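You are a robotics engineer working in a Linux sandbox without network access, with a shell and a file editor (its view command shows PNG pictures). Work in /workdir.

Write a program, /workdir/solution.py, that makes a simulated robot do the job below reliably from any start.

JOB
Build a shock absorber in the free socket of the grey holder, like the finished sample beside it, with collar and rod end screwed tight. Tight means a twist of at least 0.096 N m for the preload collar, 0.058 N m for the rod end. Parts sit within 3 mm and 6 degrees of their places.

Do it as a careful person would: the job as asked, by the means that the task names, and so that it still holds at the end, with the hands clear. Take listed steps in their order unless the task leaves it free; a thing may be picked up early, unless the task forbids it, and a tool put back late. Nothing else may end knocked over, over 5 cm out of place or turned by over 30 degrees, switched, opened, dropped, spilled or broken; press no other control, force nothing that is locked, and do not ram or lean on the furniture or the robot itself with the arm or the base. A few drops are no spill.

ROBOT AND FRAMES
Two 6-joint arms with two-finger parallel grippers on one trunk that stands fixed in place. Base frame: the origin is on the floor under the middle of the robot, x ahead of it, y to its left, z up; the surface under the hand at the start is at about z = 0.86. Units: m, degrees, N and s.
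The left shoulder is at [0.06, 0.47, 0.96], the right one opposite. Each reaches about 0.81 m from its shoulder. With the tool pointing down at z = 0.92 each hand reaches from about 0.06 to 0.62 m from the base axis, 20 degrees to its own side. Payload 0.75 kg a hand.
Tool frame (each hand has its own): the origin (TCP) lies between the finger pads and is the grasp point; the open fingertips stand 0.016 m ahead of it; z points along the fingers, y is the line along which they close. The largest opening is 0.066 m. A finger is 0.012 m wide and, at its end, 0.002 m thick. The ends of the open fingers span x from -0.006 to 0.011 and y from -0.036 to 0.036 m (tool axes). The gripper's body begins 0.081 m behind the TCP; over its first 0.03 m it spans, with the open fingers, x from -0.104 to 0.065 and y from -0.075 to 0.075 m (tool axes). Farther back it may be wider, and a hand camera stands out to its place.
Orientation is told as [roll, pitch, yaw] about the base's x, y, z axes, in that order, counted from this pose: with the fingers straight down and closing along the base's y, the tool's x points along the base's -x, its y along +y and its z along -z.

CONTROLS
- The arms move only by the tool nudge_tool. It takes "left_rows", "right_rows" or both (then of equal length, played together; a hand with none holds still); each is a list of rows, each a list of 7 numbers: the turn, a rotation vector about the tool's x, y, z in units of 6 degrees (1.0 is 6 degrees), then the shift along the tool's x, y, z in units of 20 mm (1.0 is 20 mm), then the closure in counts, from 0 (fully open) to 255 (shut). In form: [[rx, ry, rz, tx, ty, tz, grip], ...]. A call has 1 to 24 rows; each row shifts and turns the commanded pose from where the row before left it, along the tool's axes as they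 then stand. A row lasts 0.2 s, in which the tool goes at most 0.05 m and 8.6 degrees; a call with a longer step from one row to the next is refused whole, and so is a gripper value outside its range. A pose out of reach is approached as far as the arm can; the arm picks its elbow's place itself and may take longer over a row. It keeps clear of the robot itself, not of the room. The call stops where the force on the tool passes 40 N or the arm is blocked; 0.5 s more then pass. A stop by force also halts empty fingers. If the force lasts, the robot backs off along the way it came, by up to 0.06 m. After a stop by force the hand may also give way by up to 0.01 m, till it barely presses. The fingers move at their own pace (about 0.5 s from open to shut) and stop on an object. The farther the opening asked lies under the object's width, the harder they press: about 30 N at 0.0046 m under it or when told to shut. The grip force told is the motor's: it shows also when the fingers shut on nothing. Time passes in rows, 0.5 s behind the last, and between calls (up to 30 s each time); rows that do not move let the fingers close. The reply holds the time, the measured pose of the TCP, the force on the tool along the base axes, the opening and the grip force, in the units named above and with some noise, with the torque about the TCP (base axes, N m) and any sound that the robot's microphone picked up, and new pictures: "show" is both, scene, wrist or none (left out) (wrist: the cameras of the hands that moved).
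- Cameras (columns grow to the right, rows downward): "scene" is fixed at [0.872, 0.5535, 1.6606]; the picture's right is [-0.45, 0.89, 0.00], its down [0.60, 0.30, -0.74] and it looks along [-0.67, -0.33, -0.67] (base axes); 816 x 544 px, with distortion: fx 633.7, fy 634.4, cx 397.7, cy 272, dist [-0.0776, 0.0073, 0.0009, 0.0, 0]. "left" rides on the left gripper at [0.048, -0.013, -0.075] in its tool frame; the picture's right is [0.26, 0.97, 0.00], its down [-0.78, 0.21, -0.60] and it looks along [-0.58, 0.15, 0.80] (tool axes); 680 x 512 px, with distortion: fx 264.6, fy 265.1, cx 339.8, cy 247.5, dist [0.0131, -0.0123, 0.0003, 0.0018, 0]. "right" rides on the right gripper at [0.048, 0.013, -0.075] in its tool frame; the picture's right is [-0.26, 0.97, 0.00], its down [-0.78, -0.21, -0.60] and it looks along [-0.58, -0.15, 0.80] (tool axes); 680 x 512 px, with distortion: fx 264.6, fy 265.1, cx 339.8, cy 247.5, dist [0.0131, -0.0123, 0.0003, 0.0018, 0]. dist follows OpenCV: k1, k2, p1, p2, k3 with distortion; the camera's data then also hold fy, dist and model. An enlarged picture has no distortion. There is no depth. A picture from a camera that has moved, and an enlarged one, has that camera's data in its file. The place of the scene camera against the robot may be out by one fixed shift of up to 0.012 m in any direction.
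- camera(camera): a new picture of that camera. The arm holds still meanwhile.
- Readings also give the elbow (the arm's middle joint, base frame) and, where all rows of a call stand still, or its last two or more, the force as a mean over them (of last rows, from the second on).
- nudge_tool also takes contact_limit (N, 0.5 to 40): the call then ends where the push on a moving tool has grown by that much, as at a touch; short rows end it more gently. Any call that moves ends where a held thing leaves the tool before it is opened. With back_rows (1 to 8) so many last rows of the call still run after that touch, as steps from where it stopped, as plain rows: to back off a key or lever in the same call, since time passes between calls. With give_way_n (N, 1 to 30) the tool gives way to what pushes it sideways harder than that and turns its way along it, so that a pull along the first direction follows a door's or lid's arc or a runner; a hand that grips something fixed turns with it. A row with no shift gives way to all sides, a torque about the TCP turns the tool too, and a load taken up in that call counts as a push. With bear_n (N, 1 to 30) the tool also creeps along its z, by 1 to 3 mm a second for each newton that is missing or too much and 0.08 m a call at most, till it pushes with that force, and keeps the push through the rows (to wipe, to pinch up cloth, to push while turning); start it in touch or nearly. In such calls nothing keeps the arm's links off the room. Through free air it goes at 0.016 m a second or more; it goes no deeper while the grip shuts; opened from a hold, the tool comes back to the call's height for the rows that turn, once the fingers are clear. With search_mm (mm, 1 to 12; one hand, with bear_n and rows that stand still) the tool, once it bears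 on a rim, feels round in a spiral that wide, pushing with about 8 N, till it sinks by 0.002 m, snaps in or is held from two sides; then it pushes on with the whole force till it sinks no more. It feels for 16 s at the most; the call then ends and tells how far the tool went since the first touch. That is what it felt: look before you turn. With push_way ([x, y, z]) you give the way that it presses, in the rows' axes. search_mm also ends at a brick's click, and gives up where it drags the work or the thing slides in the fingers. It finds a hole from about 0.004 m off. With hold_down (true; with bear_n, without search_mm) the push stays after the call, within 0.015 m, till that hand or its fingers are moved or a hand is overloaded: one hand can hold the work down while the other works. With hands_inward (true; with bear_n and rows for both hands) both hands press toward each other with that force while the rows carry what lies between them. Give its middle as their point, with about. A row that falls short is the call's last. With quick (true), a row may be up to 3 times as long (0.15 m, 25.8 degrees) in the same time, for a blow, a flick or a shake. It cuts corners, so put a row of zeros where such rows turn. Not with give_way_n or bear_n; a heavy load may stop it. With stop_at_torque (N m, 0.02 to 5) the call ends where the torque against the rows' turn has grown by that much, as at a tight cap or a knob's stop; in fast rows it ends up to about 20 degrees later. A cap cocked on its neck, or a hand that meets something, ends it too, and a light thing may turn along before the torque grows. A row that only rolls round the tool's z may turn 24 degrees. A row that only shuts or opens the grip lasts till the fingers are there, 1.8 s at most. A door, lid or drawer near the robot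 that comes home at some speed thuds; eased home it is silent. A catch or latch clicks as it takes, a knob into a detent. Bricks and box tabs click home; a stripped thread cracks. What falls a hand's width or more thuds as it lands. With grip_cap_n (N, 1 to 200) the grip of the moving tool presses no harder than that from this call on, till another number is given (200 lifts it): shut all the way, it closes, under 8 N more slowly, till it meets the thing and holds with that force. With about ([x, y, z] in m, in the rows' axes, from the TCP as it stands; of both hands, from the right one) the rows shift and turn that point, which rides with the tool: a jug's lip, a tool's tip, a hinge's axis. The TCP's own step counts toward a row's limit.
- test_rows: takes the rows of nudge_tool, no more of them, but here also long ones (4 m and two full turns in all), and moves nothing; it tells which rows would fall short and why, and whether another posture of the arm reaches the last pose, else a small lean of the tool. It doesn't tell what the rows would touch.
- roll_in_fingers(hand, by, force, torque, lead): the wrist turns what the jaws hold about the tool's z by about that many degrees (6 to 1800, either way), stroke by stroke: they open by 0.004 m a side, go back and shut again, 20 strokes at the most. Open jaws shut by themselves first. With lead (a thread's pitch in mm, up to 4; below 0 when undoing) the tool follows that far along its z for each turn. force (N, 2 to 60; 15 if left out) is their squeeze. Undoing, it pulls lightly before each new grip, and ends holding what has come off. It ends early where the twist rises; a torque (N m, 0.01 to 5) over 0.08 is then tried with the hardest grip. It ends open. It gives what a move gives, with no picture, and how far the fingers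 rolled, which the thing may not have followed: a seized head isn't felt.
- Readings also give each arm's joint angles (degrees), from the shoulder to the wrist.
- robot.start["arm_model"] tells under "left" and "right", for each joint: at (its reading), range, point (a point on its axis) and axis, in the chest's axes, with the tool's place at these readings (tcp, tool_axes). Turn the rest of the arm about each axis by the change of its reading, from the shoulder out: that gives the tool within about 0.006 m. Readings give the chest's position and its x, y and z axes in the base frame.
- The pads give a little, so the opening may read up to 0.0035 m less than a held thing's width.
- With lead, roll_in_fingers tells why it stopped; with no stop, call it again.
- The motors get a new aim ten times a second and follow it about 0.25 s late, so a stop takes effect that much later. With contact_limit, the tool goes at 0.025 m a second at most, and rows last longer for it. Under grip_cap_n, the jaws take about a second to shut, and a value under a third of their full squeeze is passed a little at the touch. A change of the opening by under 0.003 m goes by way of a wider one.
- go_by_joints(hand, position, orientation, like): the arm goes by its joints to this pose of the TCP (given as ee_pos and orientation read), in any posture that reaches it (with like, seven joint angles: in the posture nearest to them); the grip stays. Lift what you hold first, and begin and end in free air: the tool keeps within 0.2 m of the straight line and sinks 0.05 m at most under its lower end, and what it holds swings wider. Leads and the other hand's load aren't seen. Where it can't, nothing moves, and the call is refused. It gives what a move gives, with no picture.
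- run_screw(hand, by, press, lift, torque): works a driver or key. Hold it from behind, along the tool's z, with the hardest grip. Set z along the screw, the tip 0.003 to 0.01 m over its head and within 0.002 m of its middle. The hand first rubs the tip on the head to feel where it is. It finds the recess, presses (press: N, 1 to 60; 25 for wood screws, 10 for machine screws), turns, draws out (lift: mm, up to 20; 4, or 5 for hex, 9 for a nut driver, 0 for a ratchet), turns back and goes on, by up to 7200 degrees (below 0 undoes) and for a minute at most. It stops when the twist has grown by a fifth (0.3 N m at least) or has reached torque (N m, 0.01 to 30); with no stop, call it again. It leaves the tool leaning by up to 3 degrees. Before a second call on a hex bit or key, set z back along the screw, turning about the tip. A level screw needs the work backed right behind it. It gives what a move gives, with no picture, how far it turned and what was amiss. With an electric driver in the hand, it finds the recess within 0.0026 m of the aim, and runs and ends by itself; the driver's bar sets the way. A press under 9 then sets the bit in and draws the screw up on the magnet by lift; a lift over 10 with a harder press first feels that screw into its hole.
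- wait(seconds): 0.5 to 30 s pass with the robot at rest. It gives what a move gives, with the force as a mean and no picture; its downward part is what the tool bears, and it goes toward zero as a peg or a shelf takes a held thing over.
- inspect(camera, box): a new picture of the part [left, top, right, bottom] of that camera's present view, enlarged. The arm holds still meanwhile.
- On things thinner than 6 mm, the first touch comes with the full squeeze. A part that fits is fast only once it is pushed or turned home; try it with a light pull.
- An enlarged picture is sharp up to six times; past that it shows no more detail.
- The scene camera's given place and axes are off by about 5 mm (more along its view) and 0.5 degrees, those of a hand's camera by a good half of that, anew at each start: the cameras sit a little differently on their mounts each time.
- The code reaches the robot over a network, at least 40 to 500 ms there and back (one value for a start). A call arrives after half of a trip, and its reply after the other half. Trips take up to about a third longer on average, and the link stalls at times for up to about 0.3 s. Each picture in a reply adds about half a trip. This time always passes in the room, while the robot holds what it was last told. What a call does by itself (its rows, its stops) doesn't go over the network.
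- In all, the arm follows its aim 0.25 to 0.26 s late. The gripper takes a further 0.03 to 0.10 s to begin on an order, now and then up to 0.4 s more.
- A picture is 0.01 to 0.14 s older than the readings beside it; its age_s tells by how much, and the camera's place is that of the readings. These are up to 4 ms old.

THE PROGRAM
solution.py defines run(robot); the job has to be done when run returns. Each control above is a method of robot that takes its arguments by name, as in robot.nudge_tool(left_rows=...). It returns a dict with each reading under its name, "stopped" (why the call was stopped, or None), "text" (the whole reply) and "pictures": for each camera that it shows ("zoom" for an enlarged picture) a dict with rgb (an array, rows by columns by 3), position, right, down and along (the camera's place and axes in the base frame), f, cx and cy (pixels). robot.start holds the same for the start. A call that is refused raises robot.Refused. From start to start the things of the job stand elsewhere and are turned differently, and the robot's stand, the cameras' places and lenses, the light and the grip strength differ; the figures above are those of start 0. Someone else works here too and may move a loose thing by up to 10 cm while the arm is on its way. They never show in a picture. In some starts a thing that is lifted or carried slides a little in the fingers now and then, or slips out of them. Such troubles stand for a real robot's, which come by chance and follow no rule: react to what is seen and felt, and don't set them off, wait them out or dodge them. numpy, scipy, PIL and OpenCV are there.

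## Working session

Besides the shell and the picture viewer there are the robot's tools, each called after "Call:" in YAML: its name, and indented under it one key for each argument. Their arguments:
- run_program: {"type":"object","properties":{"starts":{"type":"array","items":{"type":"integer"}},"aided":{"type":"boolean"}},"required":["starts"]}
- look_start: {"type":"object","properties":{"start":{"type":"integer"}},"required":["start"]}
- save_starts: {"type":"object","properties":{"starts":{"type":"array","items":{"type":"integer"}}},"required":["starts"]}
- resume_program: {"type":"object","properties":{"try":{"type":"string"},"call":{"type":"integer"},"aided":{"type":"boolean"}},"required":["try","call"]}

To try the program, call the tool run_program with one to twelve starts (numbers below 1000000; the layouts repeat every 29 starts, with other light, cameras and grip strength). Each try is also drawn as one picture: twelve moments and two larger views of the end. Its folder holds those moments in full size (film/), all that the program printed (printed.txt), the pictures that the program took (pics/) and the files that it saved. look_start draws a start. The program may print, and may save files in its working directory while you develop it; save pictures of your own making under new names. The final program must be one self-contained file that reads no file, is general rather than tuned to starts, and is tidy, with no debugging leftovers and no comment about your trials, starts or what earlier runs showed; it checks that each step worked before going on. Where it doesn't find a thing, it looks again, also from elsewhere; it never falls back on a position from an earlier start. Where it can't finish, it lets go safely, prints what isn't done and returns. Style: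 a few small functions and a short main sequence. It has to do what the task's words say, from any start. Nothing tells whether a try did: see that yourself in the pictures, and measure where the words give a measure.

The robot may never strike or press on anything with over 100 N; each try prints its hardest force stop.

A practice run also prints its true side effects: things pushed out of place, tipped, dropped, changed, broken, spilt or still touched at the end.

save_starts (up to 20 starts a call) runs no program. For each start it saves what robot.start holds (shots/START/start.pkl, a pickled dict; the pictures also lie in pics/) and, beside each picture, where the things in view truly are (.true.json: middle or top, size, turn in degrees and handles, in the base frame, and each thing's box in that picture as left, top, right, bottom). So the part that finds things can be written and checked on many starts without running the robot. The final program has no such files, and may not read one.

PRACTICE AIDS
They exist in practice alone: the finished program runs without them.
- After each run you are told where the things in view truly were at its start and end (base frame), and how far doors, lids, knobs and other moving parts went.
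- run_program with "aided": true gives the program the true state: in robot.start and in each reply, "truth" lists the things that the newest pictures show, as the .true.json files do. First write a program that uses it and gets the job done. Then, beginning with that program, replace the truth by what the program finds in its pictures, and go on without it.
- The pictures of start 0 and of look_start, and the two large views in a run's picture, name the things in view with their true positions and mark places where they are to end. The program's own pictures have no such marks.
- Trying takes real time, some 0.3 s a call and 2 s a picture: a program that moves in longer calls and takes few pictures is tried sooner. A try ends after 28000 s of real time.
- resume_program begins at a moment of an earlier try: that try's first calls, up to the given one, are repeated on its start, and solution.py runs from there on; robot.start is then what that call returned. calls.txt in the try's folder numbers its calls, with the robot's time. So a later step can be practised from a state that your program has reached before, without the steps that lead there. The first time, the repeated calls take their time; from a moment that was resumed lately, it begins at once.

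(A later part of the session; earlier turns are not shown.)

```bash
cd /workdir; wc -l src/*.py; cat src/f_job.py
```

```text
  141 src/a_geo.py
  122 src/b_see.py
   79 src/c_things.py
  245 src/d_arm.py
   77 src/e_plan.py
  572 src/f_job.py
 1236 total


# ---------------------------------------------------------------- the bench

# Fingertips, heading and lean of the left hand, which the right one mirrors: lookouts in the base frame
# with their height over the bench, close views in the work frame.
LOOKOUTS = [((200, 170, 290), -10, 28), ((330, 330, 270), -60, 35), ((230, 150, 270), -10, 10), ((280, 80, 240), 0, 30)]
CLOSE_VIEWS = [((-110, 30, 200), -25, 20), ((-130, 110, 185), -55, 35), ((-170, 0, 170), 0, 30),
               ((-150, -60, 180), 15, 25), ((-120, 20, 170), -20, 40)]
SEARCHED = np.stack(np.meshgrid(np.arange(200, 640, GRID), np.arange(-500, 400, GRID), [BENCH]), -1)[:, :, 0]
# Posts to keep clear of: the holder, the build, and the back of the bench with its tools and bottles.
HOLDER_POSTS, BUILD_POSTS = [(0, -72, 16, 146), (0, 0, 40, 8), (0, -72, 40, 8)], [(0, 0, 17, 31), (0, 0, 15, 146)]
BACK_POSTS = [(10070, 0, 10000, 36), (130, -120, 60, 108), (130, -270, 65, 75), (52, 416, 85, 85), (0, 620, 170, 110)]
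BENCH_TOP = (0, 0, 10000, 0)
LEANING = [up(17) @ pose(turn=(a, b, 0)) @ up(-16) for a, b in product((0, -2, 2, -4, 4, -6, 6), repeat=2)]


class Bench:
    """What is known of the things on the bench, and how the hands move and look among them."""

    def __init__(self, robot):
        self.robot, self.arms = robot, [Arm(robot, hand) for hand in ("left", "right")]
        self.places, self.block, self.done, self.build, self.axis = {}, [], [], [], np.eye(4)
        self.forms, self.carry, self.tried, self.mishap = {}, None, [], False

    def other(self, arm):
        return self.arms[arm is self.arms[0]]

    def posts(self, without=None):
        """What stands about besides the build."""
        loose = [(*self.places[p.name][:2, 3], max(p.width / 2, 10), rims(p)[:, 2].max())
                 for p in self.forms.values() if p.name in self.places and not (without and p.name == without.name)]
        return HOLDER_POSTS + BACK_POSTS + self.block + loose

    def travel(self, arm, goal, grip=None, load=()):
        """Takes a hand to the goal, once the other one is out of the way."""
        self.park(self.other(arm))
        points = np.r_[hand_points(max(arm.grip, arm.opening, grip or 0)), np.reshape(load, (-1, 3))]
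        arm.follow(route(arm, arm.tool(), goal, self.posts() + BUILD_POSTS + [BENCH_TOP], points), grip)

    def park(self, arm):
        home = pose((250, arm.side * 420, BENCH + 290)) @ FINGERS_DOWN
        if norm(arm.command - home) > 1:
            if arm.sightings:
                arm.follow(route(arm, arm.tool(), arm.stand @ home, self.posts() + BUILD_POSTS, hand_points(arm.opening)))
            arm.swing(home)

    def look_out(self, arm, point, heading, lean):
        mirrored = hand_pose(np.multiply(point, [1, arm.side, 1]), arm.side * heading, lean)
        self.travel(arm, arm.stand @ up(BENCH) @ mirrored, OPEN)

    def look_close(self, arm, point, heading, lean):
        goal = hand_pose(np.multiply(point, [1, arm.side, 1]) - [0, 20, 0], arm.side * heading, lean)
        wrist = apply(goal, [0, 0, -200]) - apply(arm.stand, arm.pivots[1])
        too_far = max(norm(wrist[:2]) - np.sqrt(580 ** 2 - wrist[2] ** 2), 0)
        self.travel(arm, pose(-too_far * unit(wrist * [1, 1, 0])) @ goal, OPEN)

    def find_mount(self, arm):
        """Learns how the camera sits on the hand."""
        mounts = []
        for point, heading, _ in LOOKOUTS:
            self.look_out(arm, point, heading, 0)
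            mounts.append(arm.find_mount())
            if mounts[-1].score > 0.6:
                break
        arm.mount = max(mounts, key=lambda found: found.score).pose

    def find_holder(self):
        """Puts the work frame on the holder, which it knows by the sample's spring."""
        for lookout, arm in product(LOOKOUTS, self.arms[::-1]):
            self.look_out(arm, *lookout)
            stand, area = arm.stand, apply(arm.stand, SEARCHED)
            for place in likely_places(arm.look(area[::20, ::20], 0), SAMPLE_SPRING, area)[:3]:
                arm.stand = SAMPLE_AT @ pose(-place) @ stand
                if arm.sight(45):
                    self.other(arm).stand = arm.stand
                    return
            arm.stand = stand
        raise Trouble("the holder is not to be seen")

    def calibrate(self, arm):
        """Learns from close views of the holder how far the arm's readings err."""
        for view in 2 * CLOSE_VIEWS:
            if len(arm.sightings) < 5:
                self.look_close(arm, *view)
                arm.sight(25 if arm.sightings else 45)
        if len(arm.sightings) < 3:
            raise Trouble("the holder is not seen well enough")

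    def survey(self):
        """Looks over the bench from one lookout after the other, until it knows where all loose parts are."""
        for lookout, arm in product(LOOKOUTS, self.arms[::-1]):
            missing = [part for part in PARTS if part.name not in [*self.places, *self.done]]
            if not missing:
                return
            self.look_out(arm, *lookout)
            arm.sight(15, self.build)
            area = apply(arm.stand, SEARCHED) * [1, 1, 0]
            view = arm.look(area[::20, ::20], 0, moved(drum(19, 0, 150), SAMPLE_AT) + drum(19, 0, 150 if self.build else 32))
            for part in missing:
                self.spot(arm, part, view, area)

    def spot(self, arm, part, view, area):
        """Looks closer where a view hints at the part, which after a mishap may also have fallen over."""
        finds = []
        for form in [part] + [fallen(part, tilt) for tilt in FALLEN_TILTS.get(part.name, ()) if self.mishap]:
            for place in [place for place in likely_places(view, form, area) if gap(place[None], self.posts()) > -3][:3]:
                found = arm.see(form, placings(form, place), 20, [15, 15, 1.5, 0.3, 0.3, 10], enough=0)
                if found.score > (0.52 if form.tilt else 0.45):
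                    finds.append((found.score, form, found.pose))
                    break
        if finds:
            _, form, T = max(finds, key=lambda entry: entry[0])
            self.forms[part.name], self.places[part.name] = form, pose(T[:3, 3] * [1, 1, 0], (0, 0, twist(T)[5]))
            self.block = self.block or [(*T[:2, 3], 29, 26)] * (form.shape is BODY)

    def locate(self, part):
        """Tells whether the part stands loose on the bench, and looks for it if need be."""
        if part.name not in self.places:
            self.survey()
        return part.name in self.places

    def free_spot(self, part):
        """An empty spot in front of the holder, as near the robot's middle as may be."""
        spots = np.array([(x, y, 0) for x in (-140, -110) for y in range(-220, 221, 20)])
        return max(spots, key=lambda spot: min(gap(spot[None], self.posts(part)), 85 if part.tilt else 55)
                   - 0.1 * abs(apply(inv(self.arms[0].stand), spot)[1]))

    def empty_hands(self):
        """Puts back a part that trouble has left in a hand, and opens fingers that may have shut on the thin rod."""
        carry = self.carry
        try:
            if carry and carry.holding(anew=True):
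                carry.set_down(carry.source[:3, 3], carry.way.take)
        finally:
            if carry and carry.arm.grip == 0:
                let_go(carry.arm, carry.part)

    def sight(self, arm, screens):
        if arm.sight(15, self.build + screens):
            self.axis = np.eye(4)

    def find_axis(self, arm, screens):
        """Measures how the build, or else the empty socket, stands."""
        shape, ends = (self.build, [45 * UP, 126 * UP]) if self.build else (HOLDER, [0 * UP, 45 * UP])
        found = arm.measure(shape, [self.axis], ends, 6, [1.2, 1.2, 0.8, 0.7, 0.7, 2], screens, 0.45)
        if self.build and found.score < 0.47:
            other = arm.measure(shape, LEANING, ends, 3, [1.5, 1.5, 1.5, 1, 1, 2], screens, 0)
            found = other if other.score > found.score + 0.04 else found
        if found.score > 0.35:
            self.axis = found.pose

    def leans(self):
        return bool(self.build) and norm(twist(self.axis)[3:5]) > 2.8

    def seated(self, arm, part, height):
        """Checks that the part sits on the build near this height; tells its pose there."""
        if self.build:
            self.find_axis(arm, moved(drum(part.width / 2, part.foot, part.height), self.axis @ up(height)))
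        if self.leans():
            raise Trouble("the build leans in its socket")
        guesses = [self.axis @ up(height + z) for z in (0, -3, 3)]
        found = arm.see(part, guesses, 2, [1, 1, 3, 1, 1, 10], moved(self.build, self.axis), 0.5)
        where = inv(self.axis) @ found.pose
        if found.score < 0.4 or norm(where[:2, 3]) > 3 or not part.seat - 2.5 < where[2, 3] < part.rest + 2.5:
            raise Trouble(f"the {part.name} is not seen in its place")
        return where


# ---------------------------------------------------------------- carrying a part

HEADINGS = range(-110, 111, 5)
LEAST_ROOM = -10  # the posts are wider than the things that they stand for
Way = namedtuple("Way", "score margin arm lean take put")


def passing_height(part):
    """The least height at which the part passes over what it goes on."""
    return 30 - part.foot if part.shape is BODY else 126.2


def stances(part, source, target):
    """Headings and leans of the hand to take the part, each with those that it may then be put with."""
    yaw = twist(source)[5]
    if not part.tilt:
        return [((take, lean), [(put, lean) for put in HEADINGS if part.shape is not BODY or abs(take - yaw - put) <= 2.5])
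                for lean, take in product(range(15, 51, 5), HEADINGS)]
    if target is None:  # taken from behind its top, a fallen part stands up as the hand leans forward
        return [((yaw, lean - part.tilt), [(put, lean) for put in range(-90, 91, 60)]) for lean in range(15, 61, 5)]
    return [((wrap(yaw + flip), lean), [(wrap(twist(target)[5] + flip), lean)])
            for flip, lean in product((0, 180), range(-35, 16, 10))]


def plan_way(bench, part, form, source, target=None):
    """The roomiest fresh way to take the part at the source and set it on the build, or down at a target."""
    points, posts, ways = hand_points(part.width + 18), bench.posts(part), []
    ends = [(source[:3, 3] + form.hold * UP, (0, 35), posts + BUILD_POSTS),
            (part.hold * UP, (part.seat, passing_height(part) + 20), posts) if target is None
            else (target[:3, 3] + form.hold * UP, (0, 30), posts + BUILD_POSTS)]

    @lru_cache(None)
    def merit(arm, end, heading, lean):
        place, heights, posts = ends[end]
        aside = abs(heading - outward(arm, place))
        margin = min(165 - aside, *(room(arm, hand_pose(place + z * UP, heading, lean), points, posts) for z in heights))
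        return min(margin, 16, 3 * margin - 20) - 0.04 * aside - max(aside - 110, 0) * (lean > 0), margin

    for arm, ((take, lean), puts) in product(bench.arms, stances(form, source, target)):
        worn = sum(1.5 + 3 * (abs(take - way.take) < 20) for way in bench.tried if way.arm is arm)
        for put, last_lean in puts:
            scores, margins = zip(merit(arm, 0, take, lean), merit(arm, 1, put, last_lean))
            ways.append(Way(sum(scores) - 0.15 * abs(last_lean - 30) - worn, min(margins), arm, lean, take, put))
    return max(ways, key=lambda way: way.score)


def let_go(arm, part):
    arm.set_grip(part.width + 14)
    arm.move(pose(12 * UP - 25 * ahead(heading_of(arm.tool()))) @ arm.tool(), 8)


class Carry:
    """One hand with one part, from taking it to letting it go; `held` is the part's pose in the tool frame."""

    def __init__(self, bench, part, way):
        self.bench, self.part, self.way, self.arm = bench, part, way, way.arm
        self.form, self.source, self.held = bench.forms[part.name], bench.places[part.name], None

    def deliver(self, spot=None):
        """Takes the part and sets it on the build, or down at a spot."""
        self.bench.carry = self
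        self.pick()
        if spot is None:
            self.set_in()
        else:
            self.set_down(spot, self.way.put)

    def holding(self, anew=False):
        if self.held is None or self.arm.grip > 0:
            return False
        if anew:
            self.arm.set_grip(0, self.part.squeeze, 7)
        return self.arm.opening > 4.5

    def find(self, radius, spread, least):
        """Measures the part on the bench from close by."""
        part, expected = self.part, self.source
        found = self.arm.see(self.form, [expected], radius, spread)
        if found.score < least:
            self.bench.places.clear()
            raise Trouble(f"the {part.name} is not where it was seen")
        self.source = self.bench.places[part.name] = found.pose
        if norm((found.pose - expected)[:2, 3]) > 15:
            raise Trouble(f"the {part.name} has moved")

    def pick(self):
        arm, part, forward = self.arm, self.part, ahead(self.way.take)

        def grasp(above=0):
            spot = apply(self.source, self.form.hold * UP) + (0.5 if part.height < 30 else 4) * forward
            return hand_pose(spot + above * (UP - 0.5 * forward), self.way.take, self.way.lean)

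        self.bench.travel(arm, grasp(35), OPEN)
        self.find(10, [5, 5, 1.5, 0.3, 0.3, 10], 0.48)
        arm.move(grasp(8), 10, part.width + 18)
        self.find(2, [2, 2, 1, 0.3, 0.3, 3], 0.38)
        arm.sink(CORNER, apply(grasp(), CORNER), 4)
        arm.settle(CORNER, apply(grasp(), CORNER), 1.2, tries=2)
        arm.set_grip(0, part.squeeze, 7)
        self.bench.tried.append(self.way)
        self.held = inv(arm.tool()) @ self.bench.places.pop(part.name) @ self.form.lie
        self.held[1, 3] -= apply(self.held, part.hold * UP)[1]
        arm.move(up(40) @ arm.tool(), 8)
        self.check()

    def check(self, screens=()):
        """Measures how the part lies in the hand; it may have slid or swung between the pads."""
        if not self.holding():
            raise Trouble(f"the {self.part.name} is not in the hand")
        tool, spread = self.arm.tool(), [1.5, 1.5, 1.5, 2, 2, 10]
        slid = [up(-z) @ tool @ self.held for z in (4, 6, 8, 10, 2, 12, -3, -6)]
        swung = [tool @ up(10) @ pose(turn=(0, angle, 0)) @ up(-10) @ self.held for angle in sorted(range(-30, 31, 6), key=abs)]
        found = self.arm.see(self.part, [tool @ self.held], 2, spread, screens, 0)
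        for search in ((slid, 2, spread), (swung, 8, [5, 2, 5, 8, 8, 10])):
            if found.score < 0.62:
                other = self.arm.see(self.part, *search, screens, 0)
                found = other if other.score > max(found.score + 0.05, 0.56) else found
        if found.score > 0.4:
            self.held = inv(tool) @ found.pose

    def shape(self):
        return moved(self.part.shape, self.arm.tool() @ self.held)

    def tool_for(self, T, heading):
        """The tool pose that holds the part at T, turned about its axis to suit the heading."""
        yaw = heading - heading_of(T @ inv(self.held))
        return T @ up(0, 60 * round(yaw / 60) if self.part.shape is BODY else yaw) @ inv(self.held)

    def travel(self, goal):
        self.bench.travel(self.arm, goal, load=apply(self.held, rims(self.part)))
        self.check()

    def set_down(self, spot, heading):
        """Sets the part on the bench as it was taken, but as upright as the room for the hand allows."""
        arm, part, points = self.arm, self.part, hand_points(self.part.width + 14)

        def over(height):
            planned = hand_pose(spot + self.form.hold * UP, heading, self.way.lean)
            best = planned if self.form.tilt else self.tool_for(pose(spot), heading)
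            roomy = [T for T in [best, *between(best, planned, turn=3)] if room(arm, T, points, self.bench.posts()) > 0]
            return up(height) @ [*roomy, planned][0]

        self.travel(over(30))
        arm.move(over(25), 6)
        arm.sink(CORNER, apply(over(-2), CORNER), 4)
        let_go(arm, part)
        self.bench.places[part.name] = pose(spot, (0, 0, twist(self.source)[5] + heading - self.way.take))

    def lower(self, axis, aside):
        """Lowers the part along the axis; tells whether it came to rest there, or left the fingers on the way."""
        arm, part, gripped = self.arm, self.part, self.arm.opening
        foot = apply(self.held, part.foot * UP)

        def spot(height):
            return apply(axis, (height + part.foot) * UP) + aside

        try:
            arm.sink(foot, spot(part.meet + 2.5), 7)
            arm.settle(foot, spot(part.meet), 0.5)
            if arm.sink(foot, spot(max(part.meet - 4, part.rest - 1)), 2.5):
                arm.sink(foot, spot(part.rest), 7)
            self.check(moved(self.bench.build or SOCKET, axis))
        except Trouble:
            self.holding(anew=True)
        height = (inv(axis) @ arm.tool() @ self.held)[2, 3]
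        return arm.opening < gripped - 3 or height < min(part.rest + 2.5, (part.rest + part.meet) / 2)

    def set_in(self):
        """Brings the part over the build, lowers it to where it rests and lets go."""
        arm, part, bench = self.arm, self.part, self.bench

        def over(height):
            return self.tool_for(bench.axis @ up(passing_height(part) + height), self.way.put)

        self.travel(pose(-60 * ahead(self.way.put)) @ over(20))
        bench.sight(arm, self.shape())
        arm.move(over(20), 10)
        for beyond in (0, 0, 1, -1):  # the camera is least sure of the distance
            arm.move(over(7), 3)
            self.check()
            bench.find_axis(arm, self.shape())
            if self.lower(bench.axis, beyond * ahead(self.way.put)):
                return let_go(arm, part)
            arm.move(over(20), 10)
        raise Trouble(f"the {part.name} does not go on")


def bring(bench, part):
    """Takes the part to the build, by way of a free spot if that gives more room; tells which arm did."""
    form, source = bench.forms[part.name], bench.places[part.name]
    way = plan_way(bench, part, form, source)
    if way.margin < 8 and form.shape is not BODY:
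        spot, laid = bench.free_spot(form), fallen(part) if form.tilt else part
        first, then = max(((plan_way(bench, part, form, source, T), plan_way(bench, part, laid, T)) for T in placings(form, spot)),
                          key=lambda ways: ways[0].score + ways[1].score)
        if min(first.margin, then.margin) > max(way.margin + 3, LEAST_ROOM):
            Carry(bench, part, first).deliver(spot)
            way, bench.forms[part.name] = then, laid
    if way.margin < LEAST_ROOM:
        bench.places.clear()
        raise Trouble(f"there is no room to take the {part.name}")
    Carry(bench, part, way).deliver()
    return way.arm


# ---------------------------------------------------------------- screwing

def plan_strokes(bench, part, height, wanted=()):
    """The arm, lean and headings for a long clockwise stroke round the build, if possible from a wanted heading on."""
    points, strokes = hand_points(part.width + 14), []
    for arm, lean in product(bench.arms, range(20, 56, 5)):
        easiest = outward(arm, np.zeros(3))
        free = [h for h in HEADINGS if room(arm, hand_pose(height * UP, h, lean), points, bench.posts()) > 9]
        for run in np.split(free, np.flatnonzero(np.diff(free) > 5) + 1):
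            strokes += [(min(first - last, 105) - abs(lean - 35) - 0.3 * max(first - easiest, easiest - last)
                         + 100 * any(last + 35 < heading < first + 10 for heading in wanted), (arm, lean, first, last))
                        for first in run for last in run if first > last + 15]
    if not strokes:
        raise Trouble(f"there is no room to turn the {part.name}")
    return max(strokes, key=lambda entry: entry[0])[1]


class Screwing:
    """One hand that screws a part down the build; `where` is the part's pose on the build."""

    def __init__(self, bench, part, where):
        self.bench, self.part, self.where, self.flat = bench, part, where, part.shape is ROD_END
        self.hold = 10 if self.flat else 0.5
        self.arm, self.lean, self.first, self.last = plan_strokes(bench, part, part.seat + self.hold, self.on_faces())
        self.heading, self.torques = (self.first + self.last) / 2, []
        self.axes = {self.heading: np.eye(4)}  # the build as seen from several headings, at which the arm errs differently

    def at(self, heading):
        headings = sorted(self.axes)
        spots = np.array([apply(self.axes[h], (self.where[2, 3] + self.hold) * UP) for h in headings])
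        spot = [np.interp(heading, headings, values) for values in spots.T]
        return hand_pose(spot + self.flat * ahead(heading), heading, self.lean)

    def swing(self, end, above=0, **options):
        headings = np.linspace(self.heading, end, int(abs(end - self.heading) / 7) + 2)
        self.arm.follow([up(above) @ self.at(heading) for heading in headings], **options)
        self.heading = end

    def look(self):
        nearest = min(self.axes, key=lambda heading: abs(heading - self.heading))
        self.bench.axis = self.axes[nearest]
        self.where = self.bench.seated(self.arm, self.part, self.where[2, 3])
        self.axes = {heading: axis for heading, axis in self.axes.items() if abs(heading - self.heading) > 15}
        self.axes[self.heading] = self.bench.axis

    def on_seat(self):
        return self.where[2, 3] < self.part.seat + 1

    def eye_heading(self):
        return twist(self.bench.axis @ self.where)[5]

    def on_faces(self):
        """The headings at which the pads meet the faces of a seated eye, which give more purchase than its rim."""
        return [self.eye_heading() % 180 + turn for turn in (90, -90, -270) if self.flat and self.on_seat()]

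    def start_heading(self):
        """Where the next stroke begins; an eye is taken squarely."""
        squares = self.on_faces() + [self.first - (self.first - self.eye_heading()) % 90] * self.flat
        return next((min(heading, self.first) for heading in squares if self.last + 30 < heading < self.first + 15), self.first)

    def idle_torque(self):
        """What the torque reads at this heading while the part turns freely."""
        return max(np.median([0.02, 0.02] + [torque for heading, torque in self.torques if abs(heading - self.heading) < span])
                   for span in (20, 360))

    def stroke(self, start, end):
        """Grips the part and turns it until it resists; tells the torque that it withstood."""
        arm, part = self.arm, self.part
        self.swing(start)
        arm.settle(CORNER, apply(self.at(start), CORNER), 2, 1.8, 3)
        arm.hold_on()
        arm.set_grip(0)
        for stage in np.linspace(start, end, int((start - end) / 36) + 2)[1:]:  # a stuck part would roll the fingers off
            self.swing(stage, -1, free=False)
            if not self.on_seat():
                self.torques.append((stage, arm.torque()))
            idle = self.idle_torque()
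            torque = arm.torque(4) - idle if arm.torque() - idle > 0.6 * part.torque else 0
            if torque > part.torque * (0.6 if self.flat else 1):
                break
        on_part = arm.opening > part.width - 8
        self.swing(self.heading, grip=part.width + 14, free=False)
        self.where = self.where @ up(0, self.heading - start)
        return torque * on_part

    def screw_down(self):
        """Turns until the part, on its seat, keeps resisting or lagging behind; tells whether its torque was felt."""
        tight, torques, wary, turns_on_seat = [], [], self.flat and self.on_seat(), 0
        for count in range(1, 121):
            start = self.start_heading()
            torques.append(self.stroke(start, max(start - 33, self.last) if wary else self.last))
            resists = torques[-1] > 0.6 * self.part.torque
            if resists or wary or count % 3 == 0:
                self.look()
            lags = wary and 17 < (self.eye_heading() - self.heading) % 90 < 60
            turns_on_seat += self.on_seat() * (start - self.heading) / 360
            tight.append(self.on_seat() and (torques[-1] > self.part.torque or lags or turns_on_seat > 4))
            wary = self.flat and self.on_seat() and (wary or resists)
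            if sum(tight[-5:]) == 3:
                return sorted(torques[-5:])[-2] > self.part.torque
        raise Trouble(f"the {self.part.name} does not get tight")

    def tighten(self):
        bench, arm, part = self.bench, self.arm, self.part
        bench.travel(arm, pose(20 * UP - 40 * ahead(self.heading)) @ self.at(self.heading), part.width + 14)
        bench.sight(arm, moved(part.shape, self.where))
        self.look()
        try:
            arm.move(self.at(self.heading), 6)
            for heading in (self.last, self.heading, self.first):
                self.swing(heading)
                self.look()
            return self.screw_down()
        finally:
            let_go(arm, part)


def screw_tight(bench, part, where):
    """Screws the part home, and takes a fresh hold if the fingers slipped before they felt its torque."""
    screwing = Screwing(bench, part, where)
    if not screwing.tighten():
        Screwing(bench, part, screwing.where).tighten()


def straighten(bench, part):
    """Takes a build that leans in its socket by its top, and stands it up."""
    arm, lean, first, last = plan_strokes(bench, part, 122)
    heading = (first + last) / 2

    def top():
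        return hand_pose(apply(bench.axis, 122 * UP) + 3 * ahead(heading), heading, lean)

    bench.travel(arm, pose(20 * UP - 45 * ahead(heading)) @ top(), part.width + 14)
    bench.sight(arm, [])
    bench.find_axis(arm, [])
    if bench.leans():
        try:
            arm.move(top(), 6)
            arm.set_grip(0, 10, 7)
            bench.axis = np.eye(4)
            arm.move(top(), 2)
        finally:
            let_go(arm, part)


# ---------------------------------------------------------------- the job

def mount(bench, part):
    """Puts one part in its place for good, with a fresh look and a new try after any trouble."""
    looks = 0  # how often the part is yet to be sought on the build rather than on the bench
    bench.tried = []
    for attempt in range(10):
        try:
            bench.empty_hands()
            if bench.leans():
                straighten(bench, part)
                looks += 1
            if looks < 1 and bench.locate(part):
                arm, looks = bring(bench, part), 2
            else:
                arm, looks = bench.arms[attempt % 2], looks - 1
                bench.look_close(arm, *CLOSE_VIEWS[attempt % len(CLOSE_VIEWS)])
                bench.sight(arm, [])
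            where, looks = bench.seated(arm, part, part.rest), 2
            if part.torque:
                screw_tight(bench, part, where)
            if part.shape is not STOP and part.shape is not SPRING:  # these sit too loosely to show the axis
                bench.build = bench.build + moved(part.shape, up(part.seat))
            return bench.done.append(part.name)
        except (Trouble, bench.robot.Refused) as trouble:
            reason, bench.mishap = trouble, bench.mishap or bool(bench.tried)
    raise reason


def withdraw(bench):
    for arm in bench.arms:
        try:
            bench.empty_hands()
            bench.park(arm)
        except (Trouble, bench.robot.Refused) as trouble:
            print(f"The {arm.hand} hand could not be parked: {trouble}.")


def run(robot):
    bench = Bench(robot)
    try:
        withdraw(bench)
        for arm in bench.arms:
            bench.find_mount(arm)
        bench.find_holder()
        for arm in bench.arms[::-1]:
            bench.calibrate(arm)
        for part in PARTS:
            mount(bench, part)
        print("The shock absorber is built, with collar and rod end tight.")
    except (Trouble, robot.Refused) as trouble:
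        print(f"Not done: {', '.join(p.name for p in PARTS if p.name not in bench.done)}; {trouble}.")
    withdraw(bench)
```

```bash
cd /workdir; cat src/a_geo.py src/c_things.py
```

```text
"""Builds a shock absorber in the free socket of the holder.

Lengths are in mm and angles in degrees. The work frame has its origin on the bench under the free
socket, z up, and the sample on its -y side.
"""
from collections import namedtuple
from functools import lru_cache
from itertools import product

import cv2
import numpy as np
from numpy.linalg import inv, norm
from scipy.optimize import least_squares
from scipy.spatial import ConvexHull
from scipy.spatial.transform import Rotation


class Trouble(Exception):
    """A step did not work."""


# ---------------------------------------------------------------- poses and shapes

UP = np.array([0, 0, 1.0])


def pose(shift=(0, 0, 0), turn=(0, 0, 0)):
    T = np.eye(4)
    T[:3, :3], T[:3, 3] = cv2.Rodrigues(np.radians(np.asarray(turn, float)))[0], shift
    return T


def twist(T):
    return np.r_[T[:3, 3], Rotation.from_matrix(T[:3, :3]).as_rotvec(degrees=True)]


def screw(x):
    return pose(x[:3], x[3:])


def up(height, yaw=0):
    return pose((0, 0, height), (0, 0, yaw))


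def apply(T, points):
    return np.asarray(points) @ T[:3, :3].T + T[:3, 3]


def wrap(angle):
    return (angle + 180) % 360 - 180


def unit(v):
    return v / (norm(v, axis=-1, keepdims=True) + 1e-12)


# A shape is a list of convex pieces. Each row of `edges` is a point on an edge, the edge's direction
# and the normals of the two faces that meet there; `planes` bound the volume that hides other edges.
Piece = namedtuple("Piece", "edges planes")


def stroke(a, b, left=(0, 0, 0), right=(0, 0, 0), spacing=1.5):
    a, b = np.asarray(a, float), np.asarray(b, float)
    count = int(np.clip(round(norm(b - a) / spacing), 1, 24))
    return [[a + (b - a) * (i + 0.5) / count, unit(b - a), left, right] for i in range(count)]


def solid(corners, show="bst"):
    """The convex hull of the corners, showing the edges at its bottom, sides and top as asked."""
    hull, edges = ConvexHull(corners), []
    low, high = corners[:, 2].min(), corners[:, 2].max()
    for i, j in np.ndindex(hull.neighbors.shape):
        left, right = hull.equations[[i, hull.neighbors[i, j]], :3]
        a, b = corners[np.delete(hull.simplices[i], j)]
        kind = "b" if a[2] == b[2] == low else "t" if a[2] == b[2] == high else "s"
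        if i < hull.neighbors[i, j] and left @ right < 0.9999 and kind in show:
            edges += stroke(a, b, left, right)
    return [Piece(np.reshape(edges, (-1, 4, 3)), np.unique(hull.equations.round(5), axis=0))]


def ring(radius, z, sides=40):
    t = np.linspace(0, 2 * np.pi, sides, endpoint=False)
    return np.c_[radius * np.cos(t), radius * np.sin(t), np.full(sides, z)]


def lathe(profile, show="bst", sides=40):
    return solid(np.concatenate([ring(radius, z, sides) for radius, z in profile]), show)


def drum(radius, low, high, show="bst", bevel=0, sides=40):
    profile = [(radius - bevel, low), (radius, low + bevel), (radius, high - bevel), (radius - bevel, high)]
    return lathe(sorted(set(profile)), show, sides)


def block(x, y, low, high, show="bst"):
    return solid(np.array([(i, j, k) for i in (-x, x) for j in (-y, y) for k in (low, high)], float), show)


def line(points, closed=False):
    ends = np.roll(points, -1, 0) if closed else points[1:]
    return [Piece(np.array([e for a, b in zip(points, ends) for e in stroke(a, b)]), np.zeros((0, 4)))]


def circle(radius, z, sides=20):
    return line(ring(radius, z, sides), True)


def wire(path, radius, sides=18):
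    edges = []
    for a, b in zip(path, path[1:]):
        along = unit(b - a)
        across = unit(np.cross(along, UP))
        out = ring(1, 0, 2 * sides) @ [across, np.cross(along, across), along]
        edges += [[(a + b) / 2 + radius * out[k - 1], along, out[k - 2], out[k]] for k in range(0, 2 * sides, 2)]
    return [Piece(np.array(edges), np.zeros((0, 4)))]


def moved(shape, T):
    back = inv(T)
    return [Piece(p.edges @ T[:3, :3].T + np.outer([1, 0, 0, 0], T[:3, 3]), p.planes @ back) for p in shape]


def hidden(points, eye, shape):
    """Which of the points a piece of the shape hides from the eye."""
    result = np.zeros(len(points), bool)
    for planes in (p.planes for p in shape if len(p.planes)):
        near, far = points @ planes[:, :3].T + planes[:, 3] + 0.15, planes @ np.r_[eye, 1] + 0.15
        cross = near / (near - far + 1e-12)
        enter = np.where(near > far, cross, 0).max(1, initial=0)
        leave = np.where(near <= far, cross, 1).min(1, initial=1)
        result |= enter < leave
    return result


def outline(shape, eye, screens=()):
    """Points and directions of the shape's creases and silhouettes that the eye sees."""
    points, along, left, right = np.concatenate([p.edges for p in shape]).transpose(1, 0, 2)
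    a, b = ((eye - points) * left).sum(1) >= 0, ((eye - points) * right).sum(1) >= 0
    keep = (a != b) | (a & ((left * right).sum(1) < 0.93))
    keep[keep] = ~hidden(points[keep], eye, [*shape, *screens])
    return points[keep], along[keep]


# ---------------------------------------------------------------- the things of the job

def fingers(opening):
    """Both fingers in the tool frame: their volume, and the edges that show well."""
    shape = []
    for side in (1, -1):
        def at(x, y, back):
            return np.array([x, side * (opening / 2 - 0.1 + y), 15.8 - back])
        front, rear, notch = at(-1.3, 0, 0), at(9.5, 0, 0), at(2.8, 1.45, 18.1)
        shape += line([at(-11.1, 2.4, 30), front, rear, at(14.8, 2.4, 30)])
        shape += line([at(0, 2.4, 30), notch, at(5.5, 2.4, 30)])
        corners = [at(x, y, back) for back, xs, ys in ((0, (-1.3, 9.5), (0.2, 1.5)), (60, (-21, 20), (5, 26)))
                   for x in xs for y in ys]
        shape += solid(np.array(corners), "")
        shape += solid(np.array([at(x, y, back) for x, back in ((18, 50), (35, 62), (35, 80), (0, 80))
                                 for y in (4, 28)]), "")
    return shape


def eye():
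    profile = ((4.85, 8.7), (6.76, 18.74), (5.06, 23.9), (0, 26))
    shape = solid(np.unique([(x, side * y, z) for x in (-3.54, 3.54) for side in (1, -1) for y, z in profile], axis=0), "st")
    return shape + [p for x in (-3.88, 3.88) for r in (1.57, 3.52) for p in moved(circle(r, 0, 16), pose((x, 0, 18.95), (0, 90, 0)))]


def spring():
    coil = np.tile(ring(11.85, 0, 12), (8, 1))[:85] + np.outer(np.linspace(3, 62, 85), [0, 0, 1])
    ends = [drum(12.7, z, z + 2)[0]._replace(planes=np.zeros((0, 4))) for z in (0, 63)]
    return wire(coil, 1.04) + ends + circle(10.45, 2, 40) + circle(10.45, 65, 40)


SAMPLE_AT = pose((0, -72, 0))
BODY = (drum(12.4, 18, 34.2, sides=6) + drum(9.9, 34.2, 48.7, "st") + drum(9.57, 48.7, 78, "st")
        + lathe([(9.57, 78), (7.48, 80.5)], "t") + drum(7.48, 80.5, 85, "st") + drum(2, 85, 126.2, "st"))
COLLAR = drum(15, 0, 9) + circle(10.2, 9, 40)
STOP = drum(7, 0, 12, bevel=0.3) + circle(3.4, 12)
SPRING = spring()
CUP = drum(9, 0, 4, "") + drum(13.5, 4, 10, bevel=0.3) + drum(7, 9.7, 14, "st", 0.3) + circle(2.4, 14)
ROD_END = drum(6.5, 0, 9, bevel=0.3) + eye()
SOCKET = drum(17, 4.6, 30, sides=6)
HOLDER = (moved(block(30.36, 64.73, -1.1, 4.6, "bt"), pose((0, -36, 0))) + SOCKET + circle(14.4, 30, 6)
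          + [p for x in (-25.26, 25.26) for y in (-95.25, 23.25) for p in moved(circle(2.3, 4.6, 12), pose((x, y, 0)))]
          + moved(SOCKET + drum(15, 34.8, 43.9) + drum(9.57, 43.9, 78, "s") + drum(9, 43.9, 109, "")
                  + moved(CUP, up(104.7)) + moved(ROD_END, up(119.2)), SAMPLE_AT))

# Heights count from a part's own origin: `foot` is its lowest point, `hold` where the fingertips go, and
# `band` where it has its `tint` against the bench. `yaws` are the turns at which it looks different.
# `meet`, `rest` and `seat` are the origin's heights over the bench where it first meets the build, where
# it comes to rest by its weight, and where it ends. `torque` (N m) is what it is screwed to.
Part = namedtuple("Part", "name shape tint band yaws width foot height hold squeeze meet rest seat torque tilt lie",
                  defaults=(0, np.eye(4)))
PARTS = [
    Part("shock body", BODY, (-0.3, 0.17, 0.37), (52, 76), range(-30, 30, 10), 19, 7, 126, 55, 15, 12, 0, 0, 0),
    Part("preload collar", COLLAR, (-0.22, 0.66, 0.46), (3, 9), [0], 30, 0, 9, 3, 10, 80.5, 38.2, 34.2, 0.15),
    Part("bump stop", STOP, (-0.27, 0.95, -0.15), (3, 10), [0], 14, 0, 12, 4, 10, 126.2, 86, 86, 0),
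    Part("shock spring", SPRING, (-0.09, 0.02, 0.45), (8, 58), range(-180, 180, 30), 25, 0, 65, 45, 10, 80.5, 43.2, 43.2, 0),
    Part("spring cup", CUP, (-0.3, -0.13, -0.27), (6, 12), [0], 27, 0, 14, 4, 10, 126.2, 104.7, 104.7, 0),
    Part("rod end", ROD_END, (-0.02, -0.08, -0.2), (5, 23), range(-90, 90, 15), 13, 0, 26, 3.5, 12, 126.2, 122.8, 119.2, 0.11)]
SAMPLE_SPRING = PARTS[3]._replace(tint=(-0.23, 0.07, 0.6), band=(50, 100))
FALLEN_TILTS = {"shock body": range(67, 116, 8), "bump stop": [91], "shock spring": [91], "rod end": [91, 99]}


def fallen(part, tilt=91):
    """The form of a part that lies on the bench with its top toward x; `lie` is the part's pose in it."""
    T = pose(turn=(0, tilt, 0)) @ up(-part.hold - 5, 30 * (part.shape is BODY))
    level = -apply(T, np.concatenate([p.edges[:, 0] for p in part.shape]))[:, 2].min()
    return part._replace(shape=moved(part.shape, up(level) @ T), band=(level - 3, level + 5), yaws=range(-12, 13, 6),
                         hold=level - 4.5, tilt=tilt, lie=up(level) @ T)


def placings(part, place):
    """The poses that a part may have at a place on the bench, as far as its yaws do not cover them."""
    return [pose(place, (0, 0, yaw)) for yaw in (range(-165, 180, 30) if part.tilt else [0])]


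def rims(part):
    return apply(part.lie, np.r_[ring(part.width / 2, part.foot, 8), ring(part.width / 2, part.height, 8)])
```

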